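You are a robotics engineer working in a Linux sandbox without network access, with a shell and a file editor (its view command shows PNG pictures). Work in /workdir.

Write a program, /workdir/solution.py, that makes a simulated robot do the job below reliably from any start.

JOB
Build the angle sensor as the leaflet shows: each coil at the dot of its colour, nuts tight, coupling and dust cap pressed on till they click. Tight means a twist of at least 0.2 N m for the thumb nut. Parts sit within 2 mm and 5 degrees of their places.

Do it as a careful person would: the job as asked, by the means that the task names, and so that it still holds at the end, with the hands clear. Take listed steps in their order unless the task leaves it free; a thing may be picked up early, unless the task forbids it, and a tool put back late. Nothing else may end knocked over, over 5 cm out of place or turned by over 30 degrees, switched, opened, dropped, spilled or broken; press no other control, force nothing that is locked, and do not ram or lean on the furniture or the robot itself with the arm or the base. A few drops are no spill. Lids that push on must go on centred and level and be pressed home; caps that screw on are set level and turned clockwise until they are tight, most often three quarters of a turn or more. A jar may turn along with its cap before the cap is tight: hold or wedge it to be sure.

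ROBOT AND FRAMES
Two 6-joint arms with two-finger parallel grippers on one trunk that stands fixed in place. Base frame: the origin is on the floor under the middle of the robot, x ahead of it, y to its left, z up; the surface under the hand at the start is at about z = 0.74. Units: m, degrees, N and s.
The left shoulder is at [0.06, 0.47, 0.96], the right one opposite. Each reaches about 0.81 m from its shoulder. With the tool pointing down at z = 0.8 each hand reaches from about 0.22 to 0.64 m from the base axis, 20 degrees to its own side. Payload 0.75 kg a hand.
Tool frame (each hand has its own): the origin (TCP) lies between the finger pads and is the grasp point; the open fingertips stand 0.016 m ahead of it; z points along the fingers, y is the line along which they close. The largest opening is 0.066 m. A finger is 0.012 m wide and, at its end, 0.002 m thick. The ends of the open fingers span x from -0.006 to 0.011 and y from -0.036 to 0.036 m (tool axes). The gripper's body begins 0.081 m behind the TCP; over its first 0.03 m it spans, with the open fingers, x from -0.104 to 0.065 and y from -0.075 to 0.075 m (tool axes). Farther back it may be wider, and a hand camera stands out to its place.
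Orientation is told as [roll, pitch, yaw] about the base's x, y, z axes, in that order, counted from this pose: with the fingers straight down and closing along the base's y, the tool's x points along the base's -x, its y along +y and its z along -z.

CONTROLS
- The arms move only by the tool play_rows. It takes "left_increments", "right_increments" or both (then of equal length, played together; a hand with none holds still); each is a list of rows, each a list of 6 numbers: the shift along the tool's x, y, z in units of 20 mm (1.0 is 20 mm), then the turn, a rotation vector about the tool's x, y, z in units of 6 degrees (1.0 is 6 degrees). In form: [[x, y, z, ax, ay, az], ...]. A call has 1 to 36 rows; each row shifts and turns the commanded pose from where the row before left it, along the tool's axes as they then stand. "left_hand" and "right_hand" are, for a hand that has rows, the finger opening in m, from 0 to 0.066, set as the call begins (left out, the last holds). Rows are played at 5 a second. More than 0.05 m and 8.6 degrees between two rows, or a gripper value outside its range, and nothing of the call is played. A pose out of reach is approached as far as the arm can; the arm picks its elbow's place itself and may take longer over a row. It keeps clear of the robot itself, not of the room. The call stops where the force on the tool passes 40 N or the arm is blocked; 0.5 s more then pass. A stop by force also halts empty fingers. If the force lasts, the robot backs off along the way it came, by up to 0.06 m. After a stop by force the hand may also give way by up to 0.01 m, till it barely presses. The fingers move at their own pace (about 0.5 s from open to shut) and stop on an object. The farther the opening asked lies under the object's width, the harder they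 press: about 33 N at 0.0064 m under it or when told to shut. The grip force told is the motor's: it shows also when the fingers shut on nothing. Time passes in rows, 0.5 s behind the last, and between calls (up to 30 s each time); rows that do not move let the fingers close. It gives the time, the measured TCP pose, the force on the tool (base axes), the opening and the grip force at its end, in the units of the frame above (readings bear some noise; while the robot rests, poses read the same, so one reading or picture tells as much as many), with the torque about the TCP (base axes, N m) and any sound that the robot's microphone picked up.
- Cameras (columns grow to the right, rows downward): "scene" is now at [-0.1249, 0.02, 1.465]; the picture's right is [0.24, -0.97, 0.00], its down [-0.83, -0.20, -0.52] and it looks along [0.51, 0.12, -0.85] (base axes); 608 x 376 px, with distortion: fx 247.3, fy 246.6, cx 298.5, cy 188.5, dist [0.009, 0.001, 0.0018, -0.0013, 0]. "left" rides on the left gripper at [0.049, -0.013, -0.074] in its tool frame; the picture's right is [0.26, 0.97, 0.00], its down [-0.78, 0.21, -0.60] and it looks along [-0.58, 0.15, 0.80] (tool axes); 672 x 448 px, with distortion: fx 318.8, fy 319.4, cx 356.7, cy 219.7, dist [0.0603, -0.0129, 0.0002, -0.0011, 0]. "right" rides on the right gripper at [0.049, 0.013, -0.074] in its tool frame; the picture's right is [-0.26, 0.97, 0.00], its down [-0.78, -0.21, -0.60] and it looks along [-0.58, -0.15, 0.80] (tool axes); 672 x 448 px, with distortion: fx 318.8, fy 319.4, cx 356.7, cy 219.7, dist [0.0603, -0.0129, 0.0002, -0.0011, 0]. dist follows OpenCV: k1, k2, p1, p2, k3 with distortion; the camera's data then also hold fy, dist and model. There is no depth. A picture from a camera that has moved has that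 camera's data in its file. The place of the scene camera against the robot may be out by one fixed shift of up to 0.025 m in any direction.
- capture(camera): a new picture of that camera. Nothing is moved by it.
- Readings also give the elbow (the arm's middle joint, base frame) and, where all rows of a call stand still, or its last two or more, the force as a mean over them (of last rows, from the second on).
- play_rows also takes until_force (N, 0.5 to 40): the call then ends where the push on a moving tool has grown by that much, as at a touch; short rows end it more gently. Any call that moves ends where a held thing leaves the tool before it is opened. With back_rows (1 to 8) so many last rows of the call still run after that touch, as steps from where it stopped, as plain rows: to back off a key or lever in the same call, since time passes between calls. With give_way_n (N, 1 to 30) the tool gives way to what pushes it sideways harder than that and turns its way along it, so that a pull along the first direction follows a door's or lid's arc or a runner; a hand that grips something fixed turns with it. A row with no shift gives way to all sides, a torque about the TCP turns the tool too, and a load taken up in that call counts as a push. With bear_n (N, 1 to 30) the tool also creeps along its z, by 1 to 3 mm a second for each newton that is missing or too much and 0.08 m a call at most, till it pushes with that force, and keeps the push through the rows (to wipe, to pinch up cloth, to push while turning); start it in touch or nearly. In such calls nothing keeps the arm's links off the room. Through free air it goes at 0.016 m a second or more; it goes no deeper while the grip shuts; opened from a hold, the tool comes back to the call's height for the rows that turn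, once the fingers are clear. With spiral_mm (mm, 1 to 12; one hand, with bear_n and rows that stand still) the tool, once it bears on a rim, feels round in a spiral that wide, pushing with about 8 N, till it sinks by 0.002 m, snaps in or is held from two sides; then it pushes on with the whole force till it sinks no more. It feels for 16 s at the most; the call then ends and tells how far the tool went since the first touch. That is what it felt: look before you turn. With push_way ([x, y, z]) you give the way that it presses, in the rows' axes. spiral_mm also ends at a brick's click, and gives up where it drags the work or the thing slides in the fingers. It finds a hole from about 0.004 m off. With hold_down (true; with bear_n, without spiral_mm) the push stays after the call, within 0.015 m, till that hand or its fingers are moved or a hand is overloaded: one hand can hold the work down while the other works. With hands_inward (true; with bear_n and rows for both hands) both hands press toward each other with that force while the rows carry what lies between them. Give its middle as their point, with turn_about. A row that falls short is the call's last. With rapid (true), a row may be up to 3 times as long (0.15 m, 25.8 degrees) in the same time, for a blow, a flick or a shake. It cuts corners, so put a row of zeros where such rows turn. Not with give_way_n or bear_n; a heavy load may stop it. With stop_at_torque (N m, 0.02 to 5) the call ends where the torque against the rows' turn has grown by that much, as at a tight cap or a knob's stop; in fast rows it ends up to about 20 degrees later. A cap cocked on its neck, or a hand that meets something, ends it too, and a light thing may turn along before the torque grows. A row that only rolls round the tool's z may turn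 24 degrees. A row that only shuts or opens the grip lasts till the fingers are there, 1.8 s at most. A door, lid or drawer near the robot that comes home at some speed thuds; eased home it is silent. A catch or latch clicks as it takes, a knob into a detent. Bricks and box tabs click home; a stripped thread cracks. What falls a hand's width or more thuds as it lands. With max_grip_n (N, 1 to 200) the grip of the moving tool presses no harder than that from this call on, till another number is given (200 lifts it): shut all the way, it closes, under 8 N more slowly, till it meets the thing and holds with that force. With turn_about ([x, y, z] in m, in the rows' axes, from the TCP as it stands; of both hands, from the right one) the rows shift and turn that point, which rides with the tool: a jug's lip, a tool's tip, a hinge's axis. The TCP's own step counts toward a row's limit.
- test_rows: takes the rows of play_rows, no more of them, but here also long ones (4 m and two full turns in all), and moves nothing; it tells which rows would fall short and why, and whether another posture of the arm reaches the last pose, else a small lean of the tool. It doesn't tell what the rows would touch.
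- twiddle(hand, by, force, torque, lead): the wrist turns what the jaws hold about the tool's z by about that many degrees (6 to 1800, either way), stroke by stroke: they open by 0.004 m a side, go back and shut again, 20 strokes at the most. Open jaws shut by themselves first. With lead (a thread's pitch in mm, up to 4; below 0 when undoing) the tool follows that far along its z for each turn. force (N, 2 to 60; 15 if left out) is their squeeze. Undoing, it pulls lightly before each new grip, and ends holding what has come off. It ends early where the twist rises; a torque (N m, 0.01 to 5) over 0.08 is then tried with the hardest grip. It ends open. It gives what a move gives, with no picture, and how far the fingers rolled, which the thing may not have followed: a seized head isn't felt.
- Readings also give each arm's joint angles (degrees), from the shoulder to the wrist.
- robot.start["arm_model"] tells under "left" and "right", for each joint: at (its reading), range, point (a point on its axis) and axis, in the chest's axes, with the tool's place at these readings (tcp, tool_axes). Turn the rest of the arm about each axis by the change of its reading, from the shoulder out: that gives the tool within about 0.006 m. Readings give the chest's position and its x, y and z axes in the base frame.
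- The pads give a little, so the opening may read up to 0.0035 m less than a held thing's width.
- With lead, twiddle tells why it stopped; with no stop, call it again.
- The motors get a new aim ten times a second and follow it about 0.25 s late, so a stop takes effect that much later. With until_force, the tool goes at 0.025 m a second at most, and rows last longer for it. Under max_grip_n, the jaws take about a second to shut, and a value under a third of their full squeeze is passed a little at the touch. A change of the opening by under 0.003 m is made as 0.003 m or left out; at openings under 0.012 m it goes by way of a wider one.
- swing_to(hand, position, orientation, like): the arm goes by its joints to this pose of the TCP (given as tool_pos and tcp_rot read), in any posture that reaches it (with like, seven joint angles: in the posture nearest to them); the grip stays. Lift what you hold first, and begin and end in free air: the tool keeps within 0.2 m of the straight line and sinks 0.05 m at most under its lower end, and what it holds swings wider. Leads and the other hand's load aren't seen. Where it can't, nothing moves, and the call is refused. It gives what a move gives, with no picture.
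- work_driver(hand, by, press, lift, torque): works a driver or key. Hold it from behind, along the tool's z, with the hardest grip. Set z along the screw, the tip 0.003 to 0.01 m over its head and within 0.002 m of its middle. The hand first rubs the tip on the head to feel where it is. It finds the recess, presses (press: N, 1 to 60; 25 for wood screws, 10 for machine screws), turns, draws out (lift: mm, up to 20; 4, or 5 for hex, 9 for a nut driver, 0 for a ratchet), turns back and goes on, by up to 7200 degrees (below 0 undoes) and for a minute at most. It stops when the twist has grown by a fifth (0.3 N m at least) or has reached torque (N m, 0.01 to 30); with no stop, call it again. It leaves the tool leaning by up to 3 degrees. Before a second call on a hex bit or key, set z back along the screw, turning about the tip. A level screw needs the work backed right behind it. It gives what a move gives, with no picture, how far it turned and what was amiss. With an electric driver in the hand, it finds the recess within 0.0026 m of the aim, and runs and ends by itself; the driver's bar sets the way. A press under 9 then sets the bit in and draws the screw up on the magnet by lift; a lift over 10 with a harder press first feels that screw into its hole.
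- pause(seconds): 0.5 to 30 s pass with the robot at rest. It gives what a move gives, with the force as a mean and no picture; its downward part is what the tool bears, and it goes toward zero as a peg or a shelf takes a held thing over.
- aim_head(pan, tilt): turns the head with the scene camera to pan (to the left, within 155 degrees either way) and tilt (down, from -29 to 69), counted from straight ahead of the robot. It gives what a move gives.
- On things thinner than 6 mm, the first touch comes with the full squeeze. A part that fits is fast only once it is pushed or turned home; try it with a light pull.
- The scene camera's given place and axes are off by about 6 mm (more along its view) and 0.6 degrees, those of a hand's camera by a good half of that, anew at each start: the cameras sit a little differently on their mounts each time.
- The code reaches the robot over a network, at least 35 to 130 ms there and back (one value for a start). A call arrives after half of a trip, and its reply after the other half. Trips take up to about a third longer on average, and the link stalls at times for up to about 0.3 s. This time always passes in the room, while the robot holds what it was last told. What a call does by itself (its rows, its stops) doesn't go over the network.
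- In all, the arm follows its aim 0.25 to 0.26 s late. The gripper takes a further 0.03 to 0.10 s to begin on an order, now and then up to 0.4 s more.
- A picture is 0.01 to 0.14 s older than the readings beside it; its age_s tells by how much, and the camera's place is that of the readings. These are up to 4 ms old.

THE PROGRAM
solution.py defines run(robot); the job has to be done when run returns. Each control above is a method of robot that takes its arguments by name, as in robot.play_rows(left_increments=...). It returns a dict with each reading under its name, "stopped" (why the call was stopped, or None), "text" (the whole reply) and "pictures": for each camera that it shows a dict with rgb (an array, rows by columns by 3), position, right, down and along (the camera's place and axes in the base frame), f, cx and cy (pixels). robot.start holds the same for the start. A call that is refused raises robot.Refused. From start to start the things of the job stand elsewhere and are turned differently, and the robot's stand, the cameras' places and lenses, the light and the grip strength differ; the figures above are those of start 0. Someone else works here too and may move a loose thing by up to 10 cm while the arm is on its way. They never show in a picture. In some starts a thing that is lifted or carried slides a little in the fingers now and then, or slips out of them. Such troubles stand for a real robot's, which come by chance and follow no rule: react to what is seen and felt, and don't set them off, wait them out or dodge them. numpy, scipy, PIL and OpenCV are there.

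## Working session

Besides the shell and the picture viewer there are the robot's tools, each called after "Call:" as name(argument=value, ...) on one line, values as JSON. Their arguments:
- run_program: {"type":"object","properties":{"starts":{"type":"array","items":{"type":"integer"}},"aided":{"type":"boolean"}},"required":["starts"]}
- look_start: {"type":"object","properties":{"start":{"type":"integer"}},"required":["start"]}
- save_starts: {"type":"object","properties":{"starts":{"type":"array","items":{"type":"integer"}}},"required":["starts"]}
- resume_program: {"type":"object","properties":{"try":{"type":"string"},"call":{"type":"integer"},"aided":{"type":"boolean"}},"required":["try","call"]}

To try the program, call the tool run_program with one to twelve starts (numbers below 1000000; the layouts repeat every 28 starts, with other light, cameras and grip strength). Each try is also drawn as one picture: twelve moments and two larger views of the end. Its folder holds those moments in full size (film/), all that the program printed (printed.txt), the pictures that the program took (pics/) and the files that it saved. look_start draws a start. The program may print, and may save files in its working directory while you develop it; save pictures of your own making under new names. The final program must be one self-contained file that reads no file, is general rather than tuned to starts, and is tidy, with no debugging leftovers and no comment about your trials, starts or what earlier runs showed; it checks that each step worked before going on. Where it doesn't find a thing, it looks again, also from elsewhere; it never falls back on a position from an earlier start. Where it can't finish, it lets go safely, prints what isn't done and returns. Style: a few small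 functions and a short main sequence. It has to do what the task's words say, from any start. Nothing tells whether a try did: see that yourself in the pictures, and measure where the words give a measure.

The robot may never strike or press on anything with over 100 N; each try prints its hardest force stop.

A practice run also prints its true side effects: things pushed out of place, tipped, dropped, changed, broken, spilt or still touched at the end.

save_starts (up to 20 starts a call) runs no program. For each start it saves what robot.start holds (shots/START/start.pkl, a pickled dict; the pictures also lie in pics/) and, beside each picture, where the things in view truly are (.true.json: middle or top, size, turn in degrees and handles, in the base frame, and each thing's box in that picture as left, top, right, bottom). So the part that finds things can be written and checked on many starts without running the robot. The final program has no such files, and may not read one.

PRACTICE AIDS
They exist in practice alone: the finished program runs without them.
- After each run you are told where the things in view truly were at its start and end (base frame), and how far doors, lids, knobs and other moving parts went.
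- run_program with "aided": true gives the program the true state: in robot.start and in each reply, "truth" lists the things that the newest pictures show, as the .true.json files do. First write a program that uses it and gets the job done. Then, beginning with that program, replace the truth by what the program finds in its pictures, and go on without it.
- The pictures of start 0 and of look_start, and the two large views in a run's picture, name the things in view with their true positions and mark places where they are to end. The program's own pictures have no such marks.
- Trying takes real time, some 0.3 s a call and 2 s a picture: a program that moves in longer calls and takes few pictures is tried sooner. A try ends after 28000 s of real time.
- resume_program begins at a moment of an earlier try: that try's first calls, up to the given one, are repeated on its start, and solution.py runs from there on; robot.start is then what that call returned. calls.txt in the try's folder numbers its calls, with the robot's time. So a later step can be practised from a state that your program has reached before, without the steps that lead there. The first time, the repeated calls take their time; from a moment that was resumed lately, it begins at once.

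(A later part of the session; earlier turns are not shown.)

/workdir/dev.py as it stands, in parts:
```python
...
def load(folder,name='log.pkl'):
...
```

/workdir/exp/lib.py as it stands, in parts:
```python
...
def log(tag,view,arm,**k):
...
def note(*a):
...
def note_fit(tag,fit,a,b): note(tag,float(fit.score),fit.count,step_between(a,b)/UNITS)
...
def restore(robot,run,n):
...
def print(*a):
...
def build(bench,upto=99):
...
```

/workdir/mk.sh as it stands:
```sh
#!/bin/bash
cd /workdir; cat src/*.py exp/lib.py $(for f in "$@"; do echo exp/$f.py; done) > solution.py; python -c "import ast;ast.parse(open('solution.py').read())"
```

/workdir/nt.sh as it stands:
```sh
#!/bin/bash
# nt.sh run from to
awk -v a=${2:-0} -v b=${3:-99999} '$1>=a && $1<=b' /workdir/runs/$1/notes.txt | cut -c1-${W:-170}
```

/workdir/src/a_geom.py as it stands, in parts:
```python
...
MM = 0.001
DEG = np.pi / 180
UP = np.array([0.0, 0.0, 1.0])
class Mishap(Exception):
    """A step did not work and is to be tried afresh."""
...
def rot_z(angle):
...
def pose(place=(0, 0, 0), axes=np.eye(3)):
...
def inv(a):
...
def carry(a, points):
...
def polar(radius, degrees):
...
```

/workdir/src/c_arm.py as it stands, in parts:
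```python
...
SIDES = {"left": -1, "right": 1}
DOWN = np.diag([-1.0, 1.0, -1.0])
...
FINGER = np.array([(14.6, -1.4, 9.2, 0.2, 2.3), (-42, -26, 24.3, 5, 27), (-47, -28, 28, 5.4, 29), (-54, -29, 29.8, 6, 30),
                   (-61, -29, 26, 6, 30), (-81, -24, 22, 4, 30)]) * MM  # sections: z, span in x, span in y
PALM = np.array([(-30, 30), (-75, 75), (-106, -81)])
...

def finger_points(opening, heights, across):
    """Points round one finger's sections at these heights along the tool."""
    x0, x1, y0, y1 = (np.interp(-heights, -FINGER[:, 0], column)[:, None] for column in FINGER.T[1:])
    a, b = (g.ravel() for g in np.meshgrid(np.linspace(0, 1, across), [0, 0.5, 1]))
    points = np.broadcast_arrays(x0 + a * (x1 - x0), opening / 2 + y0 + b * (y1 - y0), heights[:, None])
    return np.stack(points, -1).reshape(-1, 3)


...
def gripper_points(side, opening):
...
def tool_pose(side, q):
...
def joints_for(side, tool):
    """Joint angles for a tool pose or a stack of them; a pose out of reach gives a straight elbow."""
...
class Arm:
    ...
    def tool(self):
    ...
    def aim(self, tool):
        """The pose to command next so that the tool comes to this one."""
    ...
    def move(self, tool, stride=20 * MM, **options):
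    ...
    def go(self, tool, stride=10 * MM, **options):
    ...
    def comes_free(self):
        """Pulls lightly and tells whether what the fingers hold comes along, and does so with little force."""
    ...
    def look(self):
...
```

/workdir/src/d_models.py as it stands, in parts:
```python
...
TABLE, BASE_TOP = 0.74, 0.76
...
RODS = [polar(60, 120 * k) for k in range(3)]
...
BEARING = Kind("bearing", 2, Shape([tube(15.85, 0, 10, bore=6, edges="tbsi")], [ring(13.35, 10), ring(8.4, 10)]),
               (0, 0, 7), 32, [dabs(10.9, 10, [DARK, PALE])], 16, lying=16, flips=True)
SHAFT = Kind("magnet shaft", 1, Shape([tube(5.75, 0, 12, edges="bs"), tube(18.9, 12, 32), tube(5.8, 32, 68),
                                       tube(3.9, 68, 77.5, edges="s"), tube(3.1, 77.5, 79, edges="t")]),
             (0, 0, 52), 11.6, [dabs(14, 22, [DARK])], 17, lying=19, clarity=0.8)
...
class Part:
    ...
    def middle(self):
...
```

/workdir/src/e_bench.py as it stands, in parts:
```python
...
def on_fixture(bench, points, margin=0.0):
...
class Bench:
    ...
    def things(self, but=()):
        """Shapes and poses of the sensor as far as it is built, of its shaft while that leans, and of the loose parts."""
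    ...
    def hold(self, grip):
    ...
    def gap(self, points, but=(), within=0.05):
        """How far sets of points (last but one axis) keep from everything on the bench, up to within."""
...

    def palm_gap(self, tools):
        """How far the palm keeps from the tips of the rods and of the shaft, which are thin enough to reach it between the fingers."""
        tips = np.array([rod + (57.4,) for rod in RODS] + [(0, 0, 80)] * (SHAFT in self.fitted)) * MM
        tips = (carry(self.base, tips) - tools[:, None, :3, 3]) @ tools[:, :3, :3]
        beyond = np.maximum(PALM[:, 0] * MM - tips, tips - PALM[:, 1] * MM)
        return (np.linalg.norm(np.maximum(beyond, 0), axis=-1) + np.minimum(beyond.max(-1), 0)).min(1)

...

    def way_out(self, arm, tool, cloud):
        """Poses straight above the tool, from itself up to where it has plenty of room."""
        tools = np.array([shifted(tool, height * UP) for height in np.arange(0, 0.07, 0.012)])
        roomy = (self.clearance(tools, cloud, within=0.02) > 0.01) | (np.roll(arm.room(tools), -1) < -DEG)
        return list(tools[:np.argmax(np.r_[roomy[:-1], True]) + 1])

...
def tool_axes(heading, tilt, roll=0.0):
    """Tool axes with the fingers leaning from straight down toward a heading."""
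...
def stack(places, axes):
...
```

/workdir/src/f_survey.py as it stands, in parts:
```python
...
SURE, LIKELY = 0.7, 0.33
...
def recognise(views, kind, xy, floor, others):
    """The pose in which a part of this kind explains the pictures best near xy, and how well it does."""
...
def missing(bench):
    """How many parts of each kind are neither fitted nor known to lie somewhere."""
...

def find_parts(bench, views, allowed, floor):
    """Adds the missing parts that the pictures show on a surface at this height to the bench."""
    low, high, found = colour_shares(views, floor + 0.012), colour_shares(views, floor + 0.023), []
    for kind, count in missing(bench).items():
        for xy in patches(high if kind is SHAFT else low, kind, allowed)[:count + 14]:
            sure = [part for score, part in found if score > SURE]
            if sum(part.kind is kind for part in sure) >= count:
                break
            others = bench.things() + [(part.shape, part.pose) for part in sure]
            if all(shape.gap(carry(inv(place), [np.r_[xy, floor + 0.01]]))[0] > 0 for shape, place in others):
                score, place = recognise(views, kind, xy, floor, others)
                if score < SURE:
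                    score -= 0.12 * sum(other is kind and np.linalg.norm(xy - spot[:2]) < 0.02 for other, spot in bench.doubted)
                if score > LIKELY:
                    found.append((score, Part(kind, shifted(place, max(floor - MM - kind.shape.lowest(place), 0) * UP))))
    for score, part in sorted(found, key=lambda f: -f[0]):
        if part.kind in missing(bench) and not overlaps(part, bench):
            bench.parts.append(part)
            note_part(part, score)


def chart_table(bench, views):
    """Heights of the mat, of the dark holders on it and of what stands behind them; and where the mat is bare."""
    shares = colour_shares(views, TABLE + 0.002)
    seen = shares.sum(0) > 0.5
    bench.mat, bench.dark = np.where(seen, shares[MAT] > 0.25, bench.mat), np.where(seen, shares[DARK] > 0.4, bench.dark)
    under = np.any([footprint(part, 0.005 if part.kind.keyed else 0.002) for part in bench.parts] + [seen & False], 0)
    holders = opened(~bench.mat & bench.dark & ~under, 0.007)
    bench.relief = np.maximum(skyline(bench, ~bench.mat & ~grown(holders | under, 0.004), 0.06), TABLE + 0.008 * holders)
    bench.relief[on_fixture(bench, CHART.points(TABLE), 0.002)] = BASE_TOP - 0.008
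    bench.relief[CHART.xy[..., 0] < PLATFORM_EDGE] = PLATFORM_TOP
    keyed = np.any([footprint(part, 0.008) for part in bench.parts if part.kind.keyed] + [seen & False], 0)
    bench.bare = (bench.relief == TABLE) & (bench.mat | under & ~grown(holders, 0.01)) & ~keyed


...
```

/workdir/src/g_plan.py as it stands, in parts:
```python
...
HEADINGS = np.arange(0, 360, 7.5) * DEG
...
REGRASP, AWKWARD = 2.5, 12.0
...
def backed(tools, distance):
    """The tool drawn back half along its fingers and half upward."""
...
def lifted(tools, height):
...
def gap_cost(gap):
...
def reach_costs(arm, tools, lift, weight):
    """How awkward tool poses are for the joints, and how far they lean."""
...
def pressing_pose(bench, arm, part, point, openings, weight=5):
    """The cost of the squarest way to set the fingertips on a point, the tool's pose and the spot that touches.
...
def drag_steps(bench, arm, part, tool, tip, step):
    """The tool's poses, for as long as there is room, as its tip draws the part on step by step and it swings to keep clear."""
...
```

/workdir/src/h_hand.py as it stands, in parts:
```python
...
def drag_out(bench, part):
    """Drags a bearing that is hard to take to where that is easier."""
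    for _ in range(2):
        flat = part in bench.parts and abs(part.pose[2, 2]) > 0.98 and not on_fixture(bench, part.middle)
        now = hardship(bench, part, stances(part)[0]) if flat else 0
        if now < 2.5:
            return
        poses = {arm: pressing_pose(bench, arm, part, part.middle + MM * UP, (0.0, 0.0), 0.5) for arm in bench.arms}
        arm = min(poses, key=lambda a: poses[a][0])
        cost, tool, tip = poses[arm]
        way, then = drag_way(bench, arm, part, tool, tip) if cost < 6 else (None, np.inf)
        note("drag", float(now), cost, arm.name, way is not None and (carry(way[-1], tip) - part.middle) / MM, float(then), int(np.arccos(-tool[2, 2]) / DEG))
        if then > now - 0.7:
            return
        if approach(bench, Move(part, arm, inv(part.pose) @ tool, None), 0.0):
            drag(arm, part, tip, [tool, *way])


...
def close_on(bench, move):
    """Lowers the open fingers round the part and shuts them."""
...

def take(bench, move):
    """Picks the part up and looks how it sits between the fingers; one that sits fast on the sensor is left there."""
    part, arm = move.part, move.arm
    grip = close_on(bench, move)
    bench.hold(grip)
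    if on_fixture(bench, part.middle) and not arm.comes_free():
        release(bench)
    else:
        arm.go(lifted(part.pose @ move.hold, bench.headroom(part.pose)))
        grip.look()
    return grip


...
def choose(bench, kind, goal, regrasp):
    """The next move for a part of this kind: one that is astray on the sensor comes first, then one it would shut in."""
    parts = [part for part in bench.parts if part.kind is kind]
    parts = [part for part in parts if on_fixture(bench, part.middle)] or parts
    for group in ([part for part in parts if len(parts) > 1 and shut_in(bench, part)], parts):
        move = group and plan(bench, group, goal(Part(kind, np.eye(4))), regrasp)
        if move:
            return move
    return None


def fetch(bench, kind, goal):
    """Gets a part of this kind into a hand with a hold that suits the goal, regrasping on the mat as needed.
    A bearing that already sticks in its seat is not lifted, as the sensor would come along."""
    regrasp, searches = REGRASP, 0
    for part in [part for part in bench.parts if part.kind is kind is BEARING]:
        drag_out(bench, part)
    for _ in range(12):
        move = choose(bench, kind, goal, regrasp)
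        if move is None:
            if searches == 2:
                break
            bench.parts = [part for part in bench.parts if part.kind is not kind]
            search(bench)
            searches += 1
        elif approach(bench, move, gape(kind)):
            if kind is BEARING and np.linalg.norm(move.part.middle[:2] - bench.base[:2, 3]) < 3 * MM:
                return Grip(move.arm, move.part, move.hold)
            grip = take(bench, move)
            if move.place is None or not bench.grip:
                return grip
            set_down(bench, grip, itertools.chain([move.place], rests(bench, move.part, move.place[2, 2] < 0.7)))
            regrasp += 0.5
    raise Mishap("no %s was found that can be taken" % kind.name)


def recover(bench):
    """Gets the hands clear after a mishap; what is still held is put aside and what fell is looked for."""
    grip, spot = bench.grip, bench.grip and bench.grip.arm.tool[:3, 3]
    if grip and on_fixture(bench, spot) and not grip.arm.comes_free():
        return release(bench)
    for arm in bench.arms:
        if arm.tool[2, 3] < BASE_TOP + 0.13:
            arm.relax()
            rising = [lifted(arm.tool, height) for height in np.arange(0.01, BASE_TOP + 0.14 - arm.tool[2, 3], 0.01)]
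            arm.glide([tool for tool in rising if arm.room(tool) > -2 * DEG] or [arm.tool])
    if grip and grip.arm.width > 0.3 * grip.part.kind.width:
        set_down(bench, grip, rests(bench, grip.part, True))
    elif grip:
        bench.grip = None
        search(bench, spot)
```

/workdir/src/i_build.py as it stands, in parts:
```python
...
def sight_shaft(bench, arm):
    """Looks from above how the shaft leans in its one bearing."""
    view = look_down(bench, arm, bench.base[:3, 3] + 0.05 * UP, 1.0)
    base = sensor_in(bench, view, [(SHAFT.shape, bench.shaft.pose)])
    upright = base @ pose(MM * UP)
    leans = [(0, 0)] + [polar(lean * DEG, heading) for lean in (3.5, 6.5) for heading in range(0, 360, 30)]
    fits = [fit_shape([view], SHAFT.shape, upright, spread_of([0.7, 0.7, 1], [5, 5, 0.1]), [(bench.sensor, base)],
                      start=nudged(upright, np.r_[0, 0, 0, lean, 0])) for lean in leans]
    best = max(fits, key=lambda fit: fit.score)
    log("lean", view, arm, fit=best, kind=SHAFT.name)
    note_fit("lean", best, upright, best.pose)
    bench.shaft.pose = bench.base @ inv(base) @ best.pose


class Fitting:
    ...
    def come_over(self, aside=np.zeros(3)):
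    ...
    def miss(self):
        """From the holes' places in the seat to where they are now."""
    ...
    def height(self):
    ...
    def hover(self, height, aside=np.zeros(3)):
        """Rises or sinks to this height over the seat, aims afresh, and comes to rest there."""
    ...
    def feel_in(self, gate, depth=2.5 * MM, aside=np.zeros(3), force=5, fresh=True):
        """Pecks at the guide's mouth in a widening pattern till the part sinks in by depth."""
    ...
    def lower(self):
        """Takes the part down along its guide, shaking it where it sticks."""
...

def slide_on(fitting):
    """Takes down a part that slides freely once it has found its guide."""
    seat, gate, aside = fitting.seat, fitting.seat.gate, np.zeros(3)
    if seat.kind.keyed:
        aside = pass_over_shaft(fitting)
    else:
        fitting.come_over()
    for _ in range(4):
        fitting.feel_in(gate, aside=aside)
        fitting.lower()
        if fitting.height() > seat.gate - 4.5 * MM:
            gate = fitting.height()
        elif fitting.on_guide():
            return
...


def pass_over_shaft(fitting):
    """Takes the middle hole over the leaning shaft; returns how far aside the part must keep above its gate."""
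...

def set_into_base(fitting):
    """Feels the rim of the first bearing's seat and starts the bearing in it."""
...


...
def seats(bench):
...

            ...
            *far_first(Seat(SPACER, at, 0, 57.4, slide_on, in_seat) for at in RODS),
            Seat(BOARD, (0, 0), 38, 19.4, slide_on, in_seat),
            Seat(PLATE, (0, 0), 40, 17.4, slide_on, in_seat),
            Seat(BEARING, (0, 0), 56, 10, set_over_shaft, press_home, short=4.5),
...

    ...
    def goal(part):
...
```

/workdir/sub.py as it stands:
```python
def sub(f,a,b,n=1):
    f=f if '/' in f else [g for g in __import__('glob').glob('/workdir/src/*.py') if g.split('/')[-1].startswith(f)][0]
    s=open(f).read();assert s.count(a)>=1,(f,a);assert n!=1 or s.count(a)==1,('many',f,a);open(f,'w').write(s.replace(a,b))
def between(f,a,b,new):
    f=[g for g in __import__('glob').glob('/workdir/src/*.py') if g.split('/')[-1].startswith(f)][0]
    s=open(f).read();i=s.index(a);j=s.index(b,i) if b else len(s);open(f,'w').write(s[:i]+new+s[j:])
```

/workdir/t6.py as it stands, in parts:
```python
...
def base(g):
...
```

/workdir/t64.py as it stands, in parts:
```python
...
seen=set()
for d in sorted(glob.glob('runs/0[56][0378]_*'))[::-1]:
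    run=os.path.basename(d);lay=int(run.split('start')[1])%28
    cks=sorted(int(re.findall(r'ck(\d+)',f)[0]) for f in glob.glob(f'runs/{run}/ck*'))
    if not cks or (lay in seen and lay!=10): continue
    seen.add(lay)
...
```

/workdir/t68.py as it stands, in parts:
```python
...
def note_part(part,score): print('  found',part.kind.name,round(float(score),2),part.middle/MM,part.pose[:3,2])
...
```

```bash
cd /workdir && cat > t76.py <<'EOF'
from dev import *
import os
def fgap(p,o):
    x0,x1,y0,y1=(np.interp(-p[...,2],-FINGER[:,0],c) for c in FINGER.T[1:])
    y=abs(p[...,1])-o/2
    b=np.stack([np.maximum(x0-p[...,0],p[...,0]-x1),np.maximum(y0-y,y-y1),p[...,2]-FINGER[0,0]],-1)
    return np.where(p[...,2]>-.081,np.linalg.norm(np.maximum(b,0),axis=-1)+np.minimum(b.max(-1),0),1)
P=np.array([np.r_[np.add(rod,polar(3,a)),z] for rod in RODS for z in np.arange(57.4,0,-2) for a in range(0,360,45)])*MM
for d in sorted(glob.glob('runs/058_*')+glob.glob('runs/061_*')+glob.glob('runs/053_*')):
  if not os.path.exists(d+'/log.pkl'): continue
  L=pickle.load(open(d+'/log.pkl','rb'));steps=[(int(l.split()[0]),int(l.split()[2])) for l in open(d+'/notes.txt') if '=====' in l]
  worst={}
  for c in L['calls']:
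    r=c['reply']
    for h in c['arms']:
        sd=SIDES[h]
        axes = Rotation.from_euler("xyz", r[h+"_tcp_rot"], degrees=True).as_matrix() @ DOWN
        T=tool_pose(sd,joints_for(sd,pose(r[h+'_tool_pos'],axes))+L['arms'][h]['offsets'])
        p=carry(inv(T)@L['base'],P);g=fgap(p,r[h+'_width']);k=g.argmin();st=max([s for n,s in steps if n<=c['n']]+[-1])
        if g[k]<1.5*MM and g[k]<worst.get(st,(1,))[0]: worst[st]=(g[k],c['n'],p[k],r[h+'_width'])
  for st,(g,n,p,w) in worst.items(): print(d[5:],st,n,round(g/MM,1),'x %.0f y %.0f z %.0f'%(p[0]/MM,(abs(p[1])-w/2)/MM,p[2]/MM))
EOF
python t76.py
```

```text
053_start12 2 166 -0.2 x 21 y 4 z -32
053_start13 5 254 -1.6 x 19 y 6 z -33
053_start16 0 91 -3.9 x -3 y 26 z -53
053_start16 2 222 0.6 x 19 y 3 z -21
053_start26 0 89 -2.3 x 20 y 25 z -79
053_start27 2 160 -0.5 x 17 y 4 z -21
053_start35 0 102 -7.2 x -6 y 23 z -54
053_start35 4 259 -1.0 x 19 y 5 z -28
058_start100 2 176 -0.4 x 18 y 3 z -20
058_start85 4 238 0.6 x 19 y 3 z -26
058_start88 0 86 -1.2 x 23 y 6 z -70
058_start91 4 252 -1.5 x 18 y 5 z -25
061_start122 0 87 -5.0 x 6 y 25 z -68
061_start150 0 100 -5.6 x 1 y 24 z -67
061_start38 0 108 -2.9 x 21 y 11 z -41
061_start88 0 90 -5.7 x 19 y 24 z -65
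```

```bash
cd /workdir && cat > ed.py <<'EOF'
from sub import *
between('e',"    def palm_gap(","    def way_out(",'''    def pin_gap(self, tools, opening):
        """How far the fingers and the palm keep from the rods and the shaft's tip, which are too thin to be met by a cloud of points."""
        pins = [rod + (z,) for rod in RODS for z in range(55, 0, -5)] + [(0, 0, 77)] * (SHAFT in self.fitted)
        x, y, z = np.moveaxis((carry(self.base, np.array(pins) * MM) - tools[:, None, :3, 3]) @ tools[:, :3, :3], -1, 0)
        x0, x1, y0, y1 = (np.interp(-z, -FINGER[:, 0], column) for column in FINGER.T[1:])
        fingers = box_gap((x, abs(y) - opening / 2, z), ((x0, x1), (y0, y1), FINGER[[-1, 0], 0]))
        palm = np.interp(box_gap((x, y, z), PALM * MM), [-0.02, 2 * MM, 0.012, 1], [-0.02, -MM, 5 * MM, 1])
        return np.minimum(fingers - MM, palm).min(1)

    def clearance(self, tools, cloud, but=(), within=0.05):
        """For each of a stack of tool poses, the gap of a cloud of points that rides with the tool and begins at a fingertip."""
        tools = np.asarray(tools)
        points = cloud @ np.swapaxes(tools[:, :3, :3], 1, 2) + tools[:, None, :3, 3]
        gaps = np.concatenate([self.gap(points[k:k + 12], but, within) for k in range(0, len(points), 12)])
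        return np.minimum(gaps, self.pin_gap(tools, 2 * cloud[0, 1]))

''')
sub('c','''def finger_points(opening, heights, across):''','''def box_gap(coordinates, spans):
    """How far points, given as their x, y and z, lie outside a box with these spans."""
    beyond = np.array([np.maximum(low - c, c - high) for c, (low, high) in zip(coordinates, spans)])
    return np.linalg.norm(np.maximum(beyond, 0), axis=0) + np.minimum(beyond.max(0), 0)


def finger_points(opening, heights, across):''')
EOF
python ed.py && grep -n "clearance(" src/*.py | cut -c1-170 && python t64.py
```

```text
src/e_bench.py:105:    def clearance(self, tools, cloud, but=(), within=0.05):
src/e_bench.py:115:        roomy = (self.clearance(tools, cloud, within=0.02) > 0.01) | (np.roll(arm.room(tools), -1) < -DEG)
src/e_bench.py:129:            gaps = self.clearance(probes, cloud)
src/e_bench.py:182:    return tools[bench.clearance(tools, gripper_points(arm.side, OPEN)[::3]) > margin] if len(tools) else tools
src/f_survey.py:30:        tools = tools[bench.clearance(tools, gripper_points(arm.side, OPEN)[::5]) > 0.04]
src/g_plan.py:64:    return gap_cost(np.min([bench.clearance(way, cloud, [part], 0.01) for way, cloud in ways], 0))
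src/g_plan.py:216:        costs[good] += gap_cost(np.min([bench.clearance(way, cloud, [part], 0.01) for way, cloud in ways], 0) - MM)
src/g_plan.py:229:        costs = reach_costs(arm, tools, 0.03, 0.5) + gap_cost(bench.clearance(tools, gripper_points(arm.side, 0.0), [part], 0.01))
060_start150 10 80 [0.63 0.07 0.75] 8.3 left 6.7 45 -68 [-7.11 67.63  0.  ] 1.1635839 11.0
060_start122 10 82 [0.64 0.07 0.74] 7.3 left 6.9 50 -67 [-7.11 67.63  0.  ] 1.3353443 10.4
058_start99 15 84 [ 0.37 -0.23  0.74] 2.7 right 4.7 5 -38 False inf 4.5
058_start91 7 82 [ 0.65 -0.05  0.74] 4.3 right 1.0 50 45 [-21.01 -64.67   0.  ] 1.2581463 11.5
058_start88 4 82 [0.65 0.11 0.74] 1000.0 left 5.5 35 -22 [-21.41  23.78   0.  ] 1.0711952 14.6
058_start100 16 87 [0.66 0.06 0.74] 1000.0 left 2.1 50 -38 [-24.    41.57   0.  ] 2.0029764 8.3
053_start10 10 84 [0.63 0.07 0.75] 6.9 left 2.1 50 -67 [-3.34 31.82  0.  ] 1.1771634 11.2
```

```bash
cd /workdir && cat > t77.py <<'EOF'
from t53 import *
import re,time,os,dev
dev.note=note
for run,n in(('061_start150',80),('061_start88',82)):
    b=restore(R,run,n);p=max((p for p in b.parts if p.kind is BEARING and p.middle[1]<.2),key=lambda p:p.middle[0])
    print(run,p.middle,[a.offsets/DEG for a in b.arms])
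    for arm in b.arms:
        tilt, heading = (g.ravel() for g in np.meshgrid(np.arange(0, 61, 2.5) * DEG, np.arange(-120,120,2.5)*DEG))
        axes, tips = tool_axes(heading, tilt), (np.outer(np.sign(tilt), [5, 0, 0]) + [4, 0, 15.6]) * MM
        tools = stack(p.middle+MM*UP - (axes @ tips[..., None])[..., 0], axes)
        room=np.array([arm.room(w) for w in (lifted(tools, -2 * MM), backed(tools, 0.05), lifted(tools, .03))])/DEG
        ok=room.min(0)>-3
        if not ok.any(): continue
        g=np.full(len(tools),-1.);g[ok]=b.clearance(tools[ok],gripper_points(arm.side,0.),[p],.01)
        for k in np.argsort(-np.minimum(g/MM,2*room.min(0)+2))[:8]:
            print(arm.name,tilt[k]/DEG,round(heading[k]/DEG,1),room[:,k],round(g[k]/MM,1),round(b.pin_gap(tools[k:k+1],0)[0]/MM,1),(joints_for(arm.side,tools[k])-arm.offsets)/DEG)
EOF
python t77.py
```

```text
061_start150 [0.63 0.07 0.74] [array([-0.02,  0.11, -0.29, -0.16,  0.78,  5.77]), array([ 0.4 ,  0.35, -0.61, -0.54,  0.01,  7.06])]
left 52.5 -65.0 [ 1.38 10.29  5.52] 3.1 4.8 [ 26.46  66.35  51.9   63.77  32.73 -90.91]
left 47.5 -65.0 [0.52 8.82 4.5 ] 3.0 4.4 [ 27.25  67.21  47.12  50.22  35.3  -77.4 ]
left 50.0 -65.0 [1.06 9.6  5.12] 2.9 4.8 [ 26.85  66.67  49.7   56.85  33.73 -84.01]
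left 55.0 -65.0 [ 1.5  10.91  5.73] 2.9 4.8 [ 26.09  66.22  53.78  70.8   32.29 -97.89]
left 55.0 -67.5 [ 0.29 10.17  4.54] 4.5 7.1 [ 25.51  67.43  51.18  68.78  35.29 -97.26]
left 52.5 -67.5 [0.15 9.56 4.32] 5.1 7.0 [ 25.9   67.57  49.3   62.38  35.77 -90.93]
left 50.0 -67.5 [-0.19  8.87  3.89] 5.3 6.1 [ 26.31  67.92  47.06  56.05  36.77 -84.64]
left 45.0 -65.0 [-0.27  7.93  3.62] 3.2 4.1 [ 27.66  68.01  44.1   44.05  37.46 -71.21]Traceback (most recent call last):
  File "/workdir/t77.py", line 5, in <module>
    b=restore(R,run,n);p=max((p for p in b.parts if p.kind is BEARING and p.middle[1]<.2),key=lambda p:p.middle[0])
  File "<string>", line 81, in restore
    binary_file = GzipFile(filename, gz_mode, compresslevel)
    fileobj = self.myfileobj = builtins.open(filename, mode or 'rb')
                               ~~~~~~~~~~~~~^^^^^^^^^^^^^^^^^^^^^^^^
FileNotFoundError: [Errno 2] No such file or directory: '/workdir/runs/061_start88/ck82.pkl'
```

```bash
cd /workdir && cat > ed.py <<'EOF'
from sub import *
between('g',"def pressing_pose(","def drag_steps(",'''def pressing_pose(bench, arm, part, point, openings, weight=5, headings=HEADINGS):
    """The cost of the squarest way to set the fingertips on a point, the tool's pose and the spot that touches.
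    The hand has the first opening there and the second when it is drawn back."""
    tilt, heading = (g.ravel() for g in np.meshgrid(np.arange(-50, 51, 5) * DEG, headings))
    axes, tips = tool_axes(heading, tilt), (np.outer(np.sign(tilt), [5, 0, 0]) + [4, 0, 15.6]) * MM
    tools = stack(point - (axes @ tips[..., None])[..., 0], axes)
    costs = reach_costs(arm, tools, 0.03, weight) + 0.05 * np.linalg.norm(axes - arm.tool[:3, :3], axis=(1, 2))
    good = np.isfinite(costs)
    if good.any():
        near, wide = (gripper_points(arm.side, opening) for opening in openings)
        ways = [(tools[good], near), (lifted(tools[good], 0.01), near[::2]), (backed(tools[good], 0.05), wide[::3])]
        costs[good] += gap_cost(np.min([bench.clearance(way, cloud, [part], 0.01) for way, cloud in ways], 0) - MM)
    best = costs.argmin()
    if headings is HEADINGS and costs[best] > 1.5:
        return pressing_pose(bench, arm, part, point, openings, weight, heading[best] + np.arange(-6, 6.1, 1.5) * DEG)
    return costs[best], tools[best], tips[best]


''')
EOF
python ed.py && sed -i 's/0\[56\]\[0378\]_/0[56][01378]_/; s/(lay in seen and lay!=10)/(lay in seen and not run.startswith("06"))/' t64.py && python t64.py
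```

```text
061_start99 15 84 [ 0.37 -0.23  0.74] 2.7 right 4.1 4 -89 False inf 4.7
061_start91 7 80 [ 0.65 -0.05  0.75] 4.9 right 1.0 50 45 [-21.01 -64.67   0.  ] 1.0286776 11.4
061_start88 4 84 [0.65 0.11 0.74] 8.2 left 4.4 35 -28 [-14.83  45.65   0.  ] 1.394425 14.5
061_start63 7 86 [ 0.65 -0.05  0.75] 3.7 right 1.0 50 45 [-21.01 -64.67   0.  ] 1.3869827 11.1
061_start60 4 86 [0.66 0.11 0.74] 4.3 left 6.1 35 -22 [-29.23  13.02   0.  ] 1.3312087 14.0
061_start44 16 86 [0.66 0.05 0.74] 1000.0 left 2.1 50 -41 [-24.    41.57   0.  ] 1.8049113 7.6
061_start38 10 78 [0.63 0.07 0.75] 6.0 left 2.0 50 -66 [-7.11 67.63  0.  ] 0.9178425 11.2
061_start150 10 80 [0.63 0.07 0.74] 6.5 left 2.8 45 -64 [-7.11 67.63  0.  ] 1.1092247 10.5
061_start122 10 78 [0.63 0.07 0.75] 8.1 left 2.4 45 -64 [-3.34 31.82  0.  ] 1.2891752 10.2
061_start100 16 87 [0.66 0.06 0.75] 1000.0 left 1.3 50 -38 [-24.    41.57   0.  ] 1.643754 8.0
060_start150 10 80 [0.63 0.07 0.75] 8.3 left 2.8 45 -64 [-7.11 67.63  0.  ] 1.1635839 10.7
060_start122 10 82 [0.64 0.07 0.74] 7.3 left 2.2 50 -66 [-7.11 67.63  0.  ] 1.3353443 9.9
```

```bash
cd /workdir && cat > ed.py <<'EOF'
from sub import *
sub('h',"if cost < 6 else (None, np.inf)","if cost < np.clip(now, 6, AWKWARD) else (None, np.inf)")
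EOF
python ed.py; for d in runs/058_* runs/053_*; do echo "$(basename $d): $(awk '/=====/{k=$3; if(k==11||k==12) printf "\n   %s ",k} (k==11||k==12){ if($2=="lower") printf "%s ",$3; if($2=="SEATED?") printf "S:%s,%s ",$(NF-1),$NF; if($2=="peck") printf "p"; if($2=="!!") printf "!! "}' $d/notes.txt | cut -c1-190)"; done
```

```text
058_start100: 
   11 p[1.2,-0.2,0.3] S:[0.3,-0.1,0.6],0 
   12 p[1.4,-0.1,-0.4] S:[0.9,-0.6,0.6],0 
058_start102: 
   11 p[1.1,0.8,0.9] S:[0.3,-0.3,0.4],0 
   12 p[0.1,0.8,-0.6] S:[-1.0,0.3,0.5],0 
058_start105: 
   11 p[0.6,0.9,0.3] S:[0.4,0.3,0.2],0 
   12 p[1.0,0.9,6.5] [0.4,0.8,2.6] [0.3,0.4,2.5] S:[-0.0,0.0,0.0],0 
058_start109: 
   11 p[0.4,0.2,0.2] S:[0.4,-1.1,0.4],0 
   12 p[0.7,0.4,-0.5] S:[1.0,0.3,0.3],0 
058_start110: 
   11 p[0.3,-0.2,-0.1] S:[-0.2,-0.1,-0.2],0 
   12 p[1.1,-0.4,-0.2] S:[0.5,0.0,0.1],0 
058_start85: 
   11 p[1.5,1.1,9.9] [1.5,1.4,10.0] S:[1.0,0.9,10.4],0 S:[1.0,0.6,10.2],0 !! p[0.6,0.5,-0.6] S:[0.2,-0.8,-0.2],0 
   12 p[0.3,0.4,0.0] S:[0.3,-0.2,0.5],0 
058_start86: 
   11 p[0.5,0.6,-0.3] S:[0.1,0.3,0.2],0 
   12 !! p[2.0,1.2,5.3] [2.0,0.8,1.0] S:[0.1,-0.1,-0.1],0 
058_start88: 
   11 pp[1.5,-1.3,7.8] [1.8,-1.9,5.5] [2.1,-1.8,5.4] S:[0.5,0.3,0.1],0 
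   12 p[1.0,-0.6,-0.3] S:[0.4,0.5,0.2],0 
058_start91: 
   11 p[0.3,0.0,0.8] S:[0.5,-1.5,0.1],0 
   12 p[0.9,0.6,0.2] S:[-0.1,0.2,-0.1],0 
058_start99: 
   11 p[1.0,0.9,5.9] [0.9,0.9,5.6] S:[0.2,0.3,-0.0],0 
   12 p[1.3,0.5,0.3] S:[0.6,-0.4,0.1],0 
053_start10: 
   11 p[0.9,1.1,0.7] S:[0.2,-0.9,-0.0],0 
   12 p[2.4,1.9,6.1] [0.9,0.7,0.4] S:[-0.3,-0.2,0.1],0 
053_start11: 
   11 p[-0.1,0.8,-0.3] S:[0.2,0.6,0.1],0 
   12 ppp[0.6,0.4,-0.6] S:[0.1,0.1,0.3],0 
053_start12: 
   11 p[0.2,-0.1,1.6] [0.3,0.0,0.3] S:[-0.2,-0.1,-0.3],0 
   12 !! p[0.3,1.2,2.0] [0.8,0.7,0.9] S:[0.2,-0.7,-0.2],0 
053_start13: 
   11 p[0.4,0.1,0.7] S:[-0.0,-0.3,-0.4],0 
   12 p[2.4,1.9,9.0] [2.3,1.9,8.9] S:[-0.1,-0.2,-0.1],0 
053_start14: 
   11 p[-0.1,0.8,0.4] S:[-0.2,-1.3,-0.9],0 
   12 p[1.2,0.6,0.8] S:[-0.7,-0.5,-0.6],0 
053_start16: 
   11 !! !! p[1.0,0.8,0.6] S:[0.6,0.3,0.3],0 
   12 p[0.4,0.2,0.7] S:[0.9,-2.6,-0.3],0 
053_start26: 
   11 p[0.5,-0.0,2.4] [0.4,-0.7,0.5] S:[-0.1,-0.0,-0.3],0 
   12 p[0.6,-0.1,-0.3] S:[-0.1,1.5,-0.0],0 
053_start27: 
   11 p[0.8,0.1,1.2] S:[0.5,-1.0,0.0],0 
   12 p[1.3,0.4,0.3] S:[0.5,0.1,0.3],0 
053_start35: 
   11 p[0.7,-0.1,0.4] S:[0.1,-0.8,0.9],0 
   12 ppp[1.2,0.3,0.4] S:[0.3,0.7,0.4],0 
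053_start43: 
   11 p[0.6,1.2,0.5] S:[0.4,0.3,-0.0],0 
   12 p[0.2,0.5,-0.7] S:[1.8,0.9,1.1],0 
```

```bash
cd /workdir && for d in runs/058_* runs/053_*; do echo "$(basename $d): $(awk '$2=="lean"{printf "%s/%s%s ",$3,$4,$5}' $d/notes.txt | cut -c1-220)"; done; W=160 ./nt.sh 058_start85 387 450 | grep -v travel
```

```text
058_start100: 0.55/212[-0.2,-0.0,0.1,-0.1,0.2,-0.0] 0.57/89[0.1,-0.0,0.0,-0.6,0.2,-0.0] 0.5/69[-0.2,0.2,-0.1,-0.7,0.1,-0.0] 
058_start102: 0.65/214[-0.0,0.2,0.1,-0.9,-0.8,-0.0] 0.52/88[-0.0,0.1,0.1,-1.2,-1.2,-0.0] 0.54/68[0.0,0.1,0.2,-1.1,-0.7,-0.0] 
058_start105: 0.72/203[-0.2,0.9,0.7,1.2,-0.1,-0.0] 0.68/88[0.1,-0.1,-0.0,-0.1,0.0,-0.0] 0.59/69[-0.1,0.2,-0.2,-0.5,0.7,0.0] 
058_start109: 0.63/214[0.1,0.1,1.2,-0.2,0.0,0.0] 0.57/95[0.2,0.2,0.0,-0.5,-0.0,-0.0] 0.56/74[0.1,-0.1,-0.1,-0.1,0.1,-0.0] 
058_start110: 0.69/212[-0.2,0.2,1.0,-0.1,-0.0,0.0] 0.53/97[-0.1,-0.1,0.1,0.0,-0.0,-0.0] 0.64/95[0.1,0.4,0.1,0.2,-0.5,0.0] 
058_start85: 0.54/214[0.0,-0.0,-0.2,0.2,0.3,0.0] 0.18/213[0.1,0.1,0.2,0.2,-0.0,0.0] 0.4/96[0.2,0.1,0.2,-0.1,0.3,0.0] 0.48/65[-0.1,-0.1,-0.2,-0.3,-4.1,0.0] 
058_start86: 0.67/212[-0.2,-0.0,0.2,-0.1,0.2,0.0] 0.61/87[0.1,-0.3,-0.0,-0.1,0.1,-0.0] 0.57/87[0.2,-0.3,-0.1,-0.1,0.1,0.0] 0.55/69[-0.1,0.1,-0.1,0.2,0.5,0.0] 
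058_start88: 0.62/212[-0.1,0.1,0.6,0.0,-0.1,0.0] 0.43/96[-0.0,-0.2,0.1,0.2,-0.1,-0.0] 0.56/97[0.3,0.6,0.4,0.2,-0.4,-0.0] 
058_start91: 0.59/215[0.1,-0.5,0.4,-0.2,-1.2,0.0] 0.36/92[0.1,-0.2,0.3,-0.3,-0.8,0.0] 0.57/72[-0.1,-0.1,0.1,0.1,-1.0,-0.0] 
058_start99: 0.73/204[-0.2,0.8,1.2,1.2,-0.0,-0.0] 0.67/84[-0.1,-0.0,-0.2,-0.3,0.1,0.0] 0.55/66[-0.1,0.1,-0.1,-0.9,0.7,0.0] 0.58/67[-0.1,0.1,-0.2,-0.8,0.7,-0.0] 
053_start10: 0.56/211[-0.3,0.1,0.3,-0.0,0.3,0.0] 0.62/86[-0.1,0.2,0.1,-0.2,0.1,0.0] 0.53/66[0.0,-0.0,-0.3,-0.5,0.6,-0.0] 
053_start11: 0.64/166[0.6,-1.0,0.0,-2.3,-1.5,0.0] 0.54/89[-0.3,0.3,-0.2,-0.5,0.4,0.0] 0.56/70[-0.2,0.1,-0.2,-0.8,0.1,0.0] 
053_start12: 0.7/210[0.2,0.2,0.3,0.2,-0.4,0.0] 0.57/89[0.0,0.2,-0.1,-0.3,0.4,-0.0] 0.53/89[-0.0,0.3,-0.1,-0.2,0.5,0.0] 0.58/69[-0.1,0.1,-0.1,-0.4,0.6,-0.0] 
053_start13: 0.65/213[0.3,0.1,0.1,-0.1,-0.0,-0.0] 0.49/89[0.0,0.1,0.1,-0.3,0.4,-0.0] 0.47/69[-0.1,0.2,0.1,0.3,0.4,0.0] 
053_start14: 0.64/212[-0.1,0.4,0.6,-0.3,0.0,0.0] 0.6/84[-0.1,0.4,0.1,-0.3,0.3,-0.0] 0.5/66[-0.1,0.2,0.1,-0.7,0.6,-0.0] 
053_start16: 0.47/212[0.4,-0.1,0.2,-0.0,0.1,-0.0] 0.65/214[0.5,-0.0,-0.0,-0.1,0.1,0.0] 0.65/214[0.5,0.0,0.0,-0.1,-0.0,-0.0] 0.61/88[0.3,-0.3,-0.0,-0.3,0.0,-0.0] 0.5/70[-0.0,0.1,-0.1,-0.8,0.8,-0.0] 0.47/70[-0.0,0.1,-0.1,-0.8,0.9,-0.0]
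053_start26: 0.6/213[-0.1,0.3,0.7,0.0,-0.2,-0.0] 0.41/96[-0.1,-0.1,0.0,-0.2,0.1,-0.0] 0.61/96[0.2,0.4,0.2,0.6,-0.1,-0.0] 
053_start27: 0.61/212[-0.3,0.1,0.4,0.1,0.2,-0.0] 0.6/89[-0.1,0.3,0.1,-0.4,0.2,0.0] 0.56/58[-0.2,0.1,-0.3,4.1,-5.1,0.0] 
053_start35: 0.62/214[0.0,-0.0,0.1,-0.0,0.3,-0.0] 0.41/96[0.5,0.3,0.3,-0.1,0.0,-0.0] 0.54/74[-0.0,0.1,0.1,0.0,0.2,0.0] 0.48/74[-0.1,0.2,0.0,0.2,-0.1,0.0] 
053_start43: 0.6/176[-0.2,0.9,0.7,1.2,0.3,-0.0] 0.63/85[-0.2,0.1,-0.2,-0.2,0.2,-0.0] 0.49/65[-0.2,0.1,-0.1,-0.2,0.2,-0.0] 
387 sensor 0.53 954 [-0.5,0.0,-0.4,0.2,-0.2,0.2]
387 SEATED? 0.72 65 [0.1,-0.0,0.0,-0.1,0.2,0.0] free 0.72 86 [0.3,-0.2,1.1,-0.7,-0.8,-39.9] true [0.5,0.1,0.7] 0
387 ===== 11 circuit board t 590 cpu 65 rss [345,213]
389 sensor 0.67 1513 [-0.2,-0.1,-0.8,0.3,-0.1,0.3]
389 lean 0.54 214 [0.0,-0.0,-0.2,0.2,0.3,0.0]
389 route circuit board 1 right 0.1 5.0 0.01 0.0839806
392 loose 0.89 0 [0.8,0.6,-0.3,-0.2,-0.1,0.1]
395 gripped 16.8 [0.3,-0.1,-0.7] q3 133.43
397 held 0.68 154 [0.5,0.1,-0.9,0.1,-0.1,-0.3]
400 held 0.66 154 [-0.1,-0.2,0.1,0.1,-0.0,0.2]
400 sensor 0.62 224 [0.5,0.2,-0.7,0.0,-0.0,0.0]
400   true-mine [0.0,-0.5,0.2] tilt 0 0.3
405 held 0.65 154 [0.0,0.0,-0.1,-0.1,-0.0,-0.0]
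405 sensor 0.67 171 [0.3,0.2,-0.5,0.1,-0.0,0.1]
405   true-mine [0.5,-0.0,0.4] tilt 0 0.2
408  peck 0 [-1.3,-0.5] -0.2 dz -5.9
409 lower [1.5,1.1,9.9]
410 lower [1.5,1.4,10.0]
411 held 0.64 137 [-0.2,0.2,-0.3,0.6,0.3,-0.5]
411 sensor 0.62 193 [0.5,0.2,-0.4,-0.0,-0.0,0.0]
411   true-mine [0.8,-0.6,-0.0] tilt 1 0.7
416 sensor 0.54 258 [0.0,0.1,-0.4,0.0,-0.0,-0.0]
416 SEATED? 0.15 280 [-0.1,-0.1,-0.0,-0.1,-0.0,-0.0] free 0.7 287 [0.6,0.7,9.5,-0.0,0.0,0.2] true [1.0,0.9,10.4] 0
418 sensor 0.53 121 [-0.0,0.4,-0.2,0.0,0.0,-0.0]
418 SEATED? 0.13 251 [0.1,-0.2,-0.1,0.2,0.1,0.1] free 0.71 247 [0.7,0.7,9.4,0.0,-0.1,0.1] true [1.0,0.6,10.2] 0
418 !! The circuit board is not in its seat yet.
420 sensor 0.11 1520 [-0.2,-0.2,-0.1,-0.0,-0.1,0.1]
420 lean 0.18 213 [0.1,0.1,0.2,0.2,-0.0,0.0]
420 route circuit board 1 right 5.68 0.0 0.15 5.528219
420 route circuit board 1 right 5.68 0.0 0.15 5.528219
422 loose 0.7 0 [-0.4,-0.2,-0.1,0.1,0.1,0.0]
425 gripped 16.8 [-0.4,0.1,0.7] q3 52.15
428 held 0.66 178 [0.7,-0.2,-0.4,0.2,-0.0,-0.1]
431 held 0.68 178 [-0.0,-0.0,0.0,-0.0,-0.2,0.0]
431 sensor 0.15 38 [-0.7,2.1,0.1,-0.0,-0.0,-0.0]
431   true-mine [0.3,-0.4,0.6] tilt 0 0.2
438 held 0.69 178 [-0.0,0.0,-0.0,-0.0,0.2,0.0]
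438 sensor 0.32 41 [-0.7,-0.1,0.0,-0.0,-0.0,0.0]
438   true-mine [-1.0,-0.7,0.2] tilt 0 0.2
440  peck 0 [-0.2,0.4] -0.1 dz -7.0
441 lower [0.6,0.5,-0.6]
442 held 0.6 135 [0.1,-0.1,-0.2,0.2,0.6,-0.1]
442 sensor 0.57 146 [-0.1,-0.4,-0.2,0.1,0.0,-0.0]
442   true-mine [0.2,0.1,0.4] tilt 0 0.3
447 sensor 0.58 145 [-0.2,-0.2,0.2,-0.0,0.1,-0.0]
447 SEATED? 0.63 201 [-0.2,-0.3,-0.5,-0.1,-0.3,0.2] free 0.64 201 [-0.2,-0.3,-0.8,-0.1,0.0,0.2] true [0.2,-0.8,-0.2] 0
447 ===== 12 end plate t 669 cpu 74 rss [345,215]
449 sensor 0.67 494 [-0.2,-0.6,-0.8,0.0,0.0,0.1]
449 lean 0.4 96 [0.2,0.1,0.2,-0.1,0.3,0.0]
449 route end plate 1 right 0.23 10.0 0.04 0.19351329
```

```bash
cd /workdir && cat > ed.py <<'EOF'
from sub import *
sub('f','''def chart_table(bench, views):''','''def find_on_rods(bench, views, kind):
    """Adds the board or the plate to the bench if it has come down over the shaft."""
    finds = [recognise(views, kind, bench.base[:2, 3], BASE_TOP + height, bench.things()) for height in (0.038, 0.05)]
    score, place = max(finds, key=lambda find: find[0])
    if score > LIKELY:
        bench.parts.append(Part(kind, place))
        note_part(bench.parts[-1], score)


def chart_table(bench, views):''')
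sub('f','''            find_parts(bench, views, allowed, floor)
    chart_table''','''            find_parts(bench, views, allowed, floor)
    for kind in missing(bench):
        if kind.keyed and SHAFT in bench.fitted:
            find_on_rods(bench, views, kind)
    chart_table''')
sub('h','''def take(bench, move):
    """Picks the part up and looks how it sits between the fingers; one that sits fast on the sensor is left there."""
    part, arm = move.part, move.arm
    grip = close_on(bench, move)
    bench.hold(grip)
    if on_fixture''','''def threaded(bench, grip):
    """Whether the rods pass through the holes of the held part."""
    rods = np.array([rod + (0,) for rod in RODS]) * MM
    off = carry(inv(bench.base) @ grip.arm.tool @ inv(grip.hold), rods) - rods
    return grip.part.kind.keyed and np.linalg.norm(off[:, :2], axis=1).max() < 4 * MM and off[:, 2].max() < 0.054


def take(bench, move):
    """Picks the part up and looks how it sits between the fingers; one that is on the rods or fast on the sensor is left there."""
    part, arm = move.part, move.arm
    grip = close_on(bench, move)
    bench.hold(grip)
    if threaded(bench, grip):
        grip.look(bench.things())
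    elif on_fixture''')
sub('h',"goal(Part(kind, np.eye(4)))","goal(group[0])")
sub('h',"if move.place is None or not bench.grip:","if move.place is None or not bench.grip or threaded(bench, grip):")
sub('h',"if grip and on_fixture(bench, spot) and not grip.arm.comes_free():","if grip and on_fixture(bench, spot) and (threaded(bench, grip) or not grip.arm.comes_free()):")
between('i',"def slide_on(fitting):","    for _ in range(4):\n        fitting.feel_in(gate, aside=aside)",'''def slide_on(fitting):
    """Takes down a part that slides freely once it has found its guide."""
    seat, gate, aside = fitting.seat, fitting.seat.gate, np.zeros(3)
    if seat.kind.keyed:
        aside = pass_over_shaft(fitting)
    else:
        fitting.come_over()
''')
sub('i','''def set_into_base(fitting):''','''def thread_on(fitting):
    """Takes the board or the plate down the rods, and feels it past the step in them where it catches."""
    if not threaded(fitting.bench, fitting.grip):
        slide_on(fitting)
    for _ in range(3):
        if fitting.height() > 4 * MM:
            note("ledge", fitting.miss()[:, 2] / MM)
            fitting.feel_in(fitting.height())
            fitting.lower()
            fitting.aim()


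def set_into_base(fitting):''')
sub('i',"38, 19.4, slide_on","38, 19.4, thread_on")
sub('i',"40, 17.4, slide_on","40, 17.4, thread_on")
sub('i','''    note_fit("lean", best, upright, best.pose)
    bench.shaft.pose = bench.base @ inv(base) @ best.pose''','''    note_fit("lean", best, upright, best.pose)
    if best.score > 0.25:
        bench.shaft.pose = bench.base @ inv(base) @ best.pose''')
EOF
python ed.py
cat > exp/drop.py <<'EOF'
def run(robot):
    best=[]
    for line in open('/workdir/exp/drop.txt').read().strip().split('\n'):
        run_,n,*rest=line.split()
        bench=restore(robot,run_,int(n))
        best.append((sum(np.linalg.norm(a.reading[:3,3]-robot.start[a.name+'_tool_pos']) for a in bench.arms),line))
    run_,n,upto,*rest=min(best)[1].split()
    bench=restore(robot,run_,int(n));G=globals();real=G['slide_on'];plans=[tuple(map(float,r.split(','))) for r in rest];done=set()
    def fake(fitting):
        if fitting.seat.kind in done: return real(fitting)
        done.add(fitting.seat.kind);x,y,yaw=plans.pop(0)
        pass_over_shaft(fitting);fitting.hover(fitting.seat.gate+4*MM)
        c=carry(fitting.home,fitting.holes).mean(0)
        fitting.arm.go(pose(c+np.r_[x*MM,y*MM,fitting.seat.gate+3*MM],rot_z(yaw*DEG))@pose(-c)@fitting.home)
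        fitting.arm.grip(fitting.seat.kind.width+.01);fitting.arm.go(lifted(fitting.arm.tool,.05));fitting.arm.grip(0)
        raise Mishap('dropped on purpose')
    G['slide_on']=fake
    build(bench,int(upto))
EOF
for s in 85 88 99 105; do grep "===== 11" runs/058_start$s/notes.txt; done
```

```text
387 ===== 11 circuit board t 590 cpu 65 rss [345,213]
371 ===== 11 circuit board t 599 cpu 54 rss [326,235]
357 ===== 11 circuit board t 561 cpu 55 rss [322,229]
423 ===== 11 circuit board t 734 cpu 61 rss [361,267]
```

```bash
cd /workdir && cat > exp/drop.txt <<'EOF'
058_start85 387 13 2.5,2,2 -2,2.5,2
058_start88 371 13 0,0,6 0,0,-7
058_start99 357 13 1.2,1,0 1.5,1.5,0
058_start105 423 13 -3,0,-3 3,-1,3
EOF
./mk.sh drop
```

```text
(no output)
```

Call:
resume_program(try="058_start85", call=387, aided=true)

```text
start 85: the program ran to its end; ended at 908 s after 247 calls; force stops 0; side effects: none; picture: runs/062_start85/film.png
truly, at the start (base frame, m): coil middle [0.369, 0.243, 0.759], turned -94.0 degrees; coil middle [0.464, 0.355, 0.753], turned 166.0 degrees; coil middle [0.313, 0.199, 0.759], turned -102.0 degrees; coil middle [0.474, 0.163, 0.753], turned 158.0 degrees; coil middle [0.312, 0.278, 0.759], turned 95.0 degrees; coil middle [0.296, 0.423, 0.753], turned 149.0 degrees; ball bearing middle [0.224, 0.002, 0.745], turned 36.0 degrees; ball bearing middle [0.456, -0.387, 0.745], turned 57.0 degrees; magnet shaft middle [0.437, 0.312, 0.759], turned 94.0 degrees; spacer middle [0.397, 0.156, 0.759], turned 80.0 degrees; spacer middle [0.545, 0.126, 0.759], turned 67.0 degrees; spacer middle [0.629, 0.275, 0.759], turned 45.0 degrees; round circuit board middle [0.325, -0.333, 0.763], turned -150.0 degrees; end plate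 middle [0.517, -0.258, 0.751], turned -91.0 degrees; thumb nut middle [0.295, 0.107, 0.747], turned -100.0 degrees; thumb nut middle [0.292, 0.004, 0.747], turned -148.0 degrees
truly, at the end (base frame, m): coil middle [0.385, 0.02, 0.773], turned 103.0 degrees; ball bearing middle [0.224, 0.002, 0.745], turned 36.0 degrees; magnet shaft middle [0.42, 0.0, 0.8], turned 41.0 degrees; spacer middle [0.39, 0.051, 0.779], turned 57.0 degrees; spacer middle [0.39, -0.052, 0.779], turned 5.0 degrees; round circuit board middle [0.419, 0.0, 0.811], turned -90.0 degrees; end plate middle [0.416, 0.0, 0.825], turned -87.0 degrees; thumb nut middle [0.295, 0.107, 0.747], turned -100.0 degrees; thumb nut middle [0.292, 0.004, 0.747], turned -148.0 degrees; thumb nut middle [0.242, -0.085, 0.747], turned -93.0 degrees; shaft coupling middle [0.288, -0.066, 0.748], turned -83.0 degrees; dust cap middle [0.552, -0.103, 0.747], turned 77.0 degrees
FAILED 12 end plate
fitted 12 cpu 42 rss [242, 177]
```

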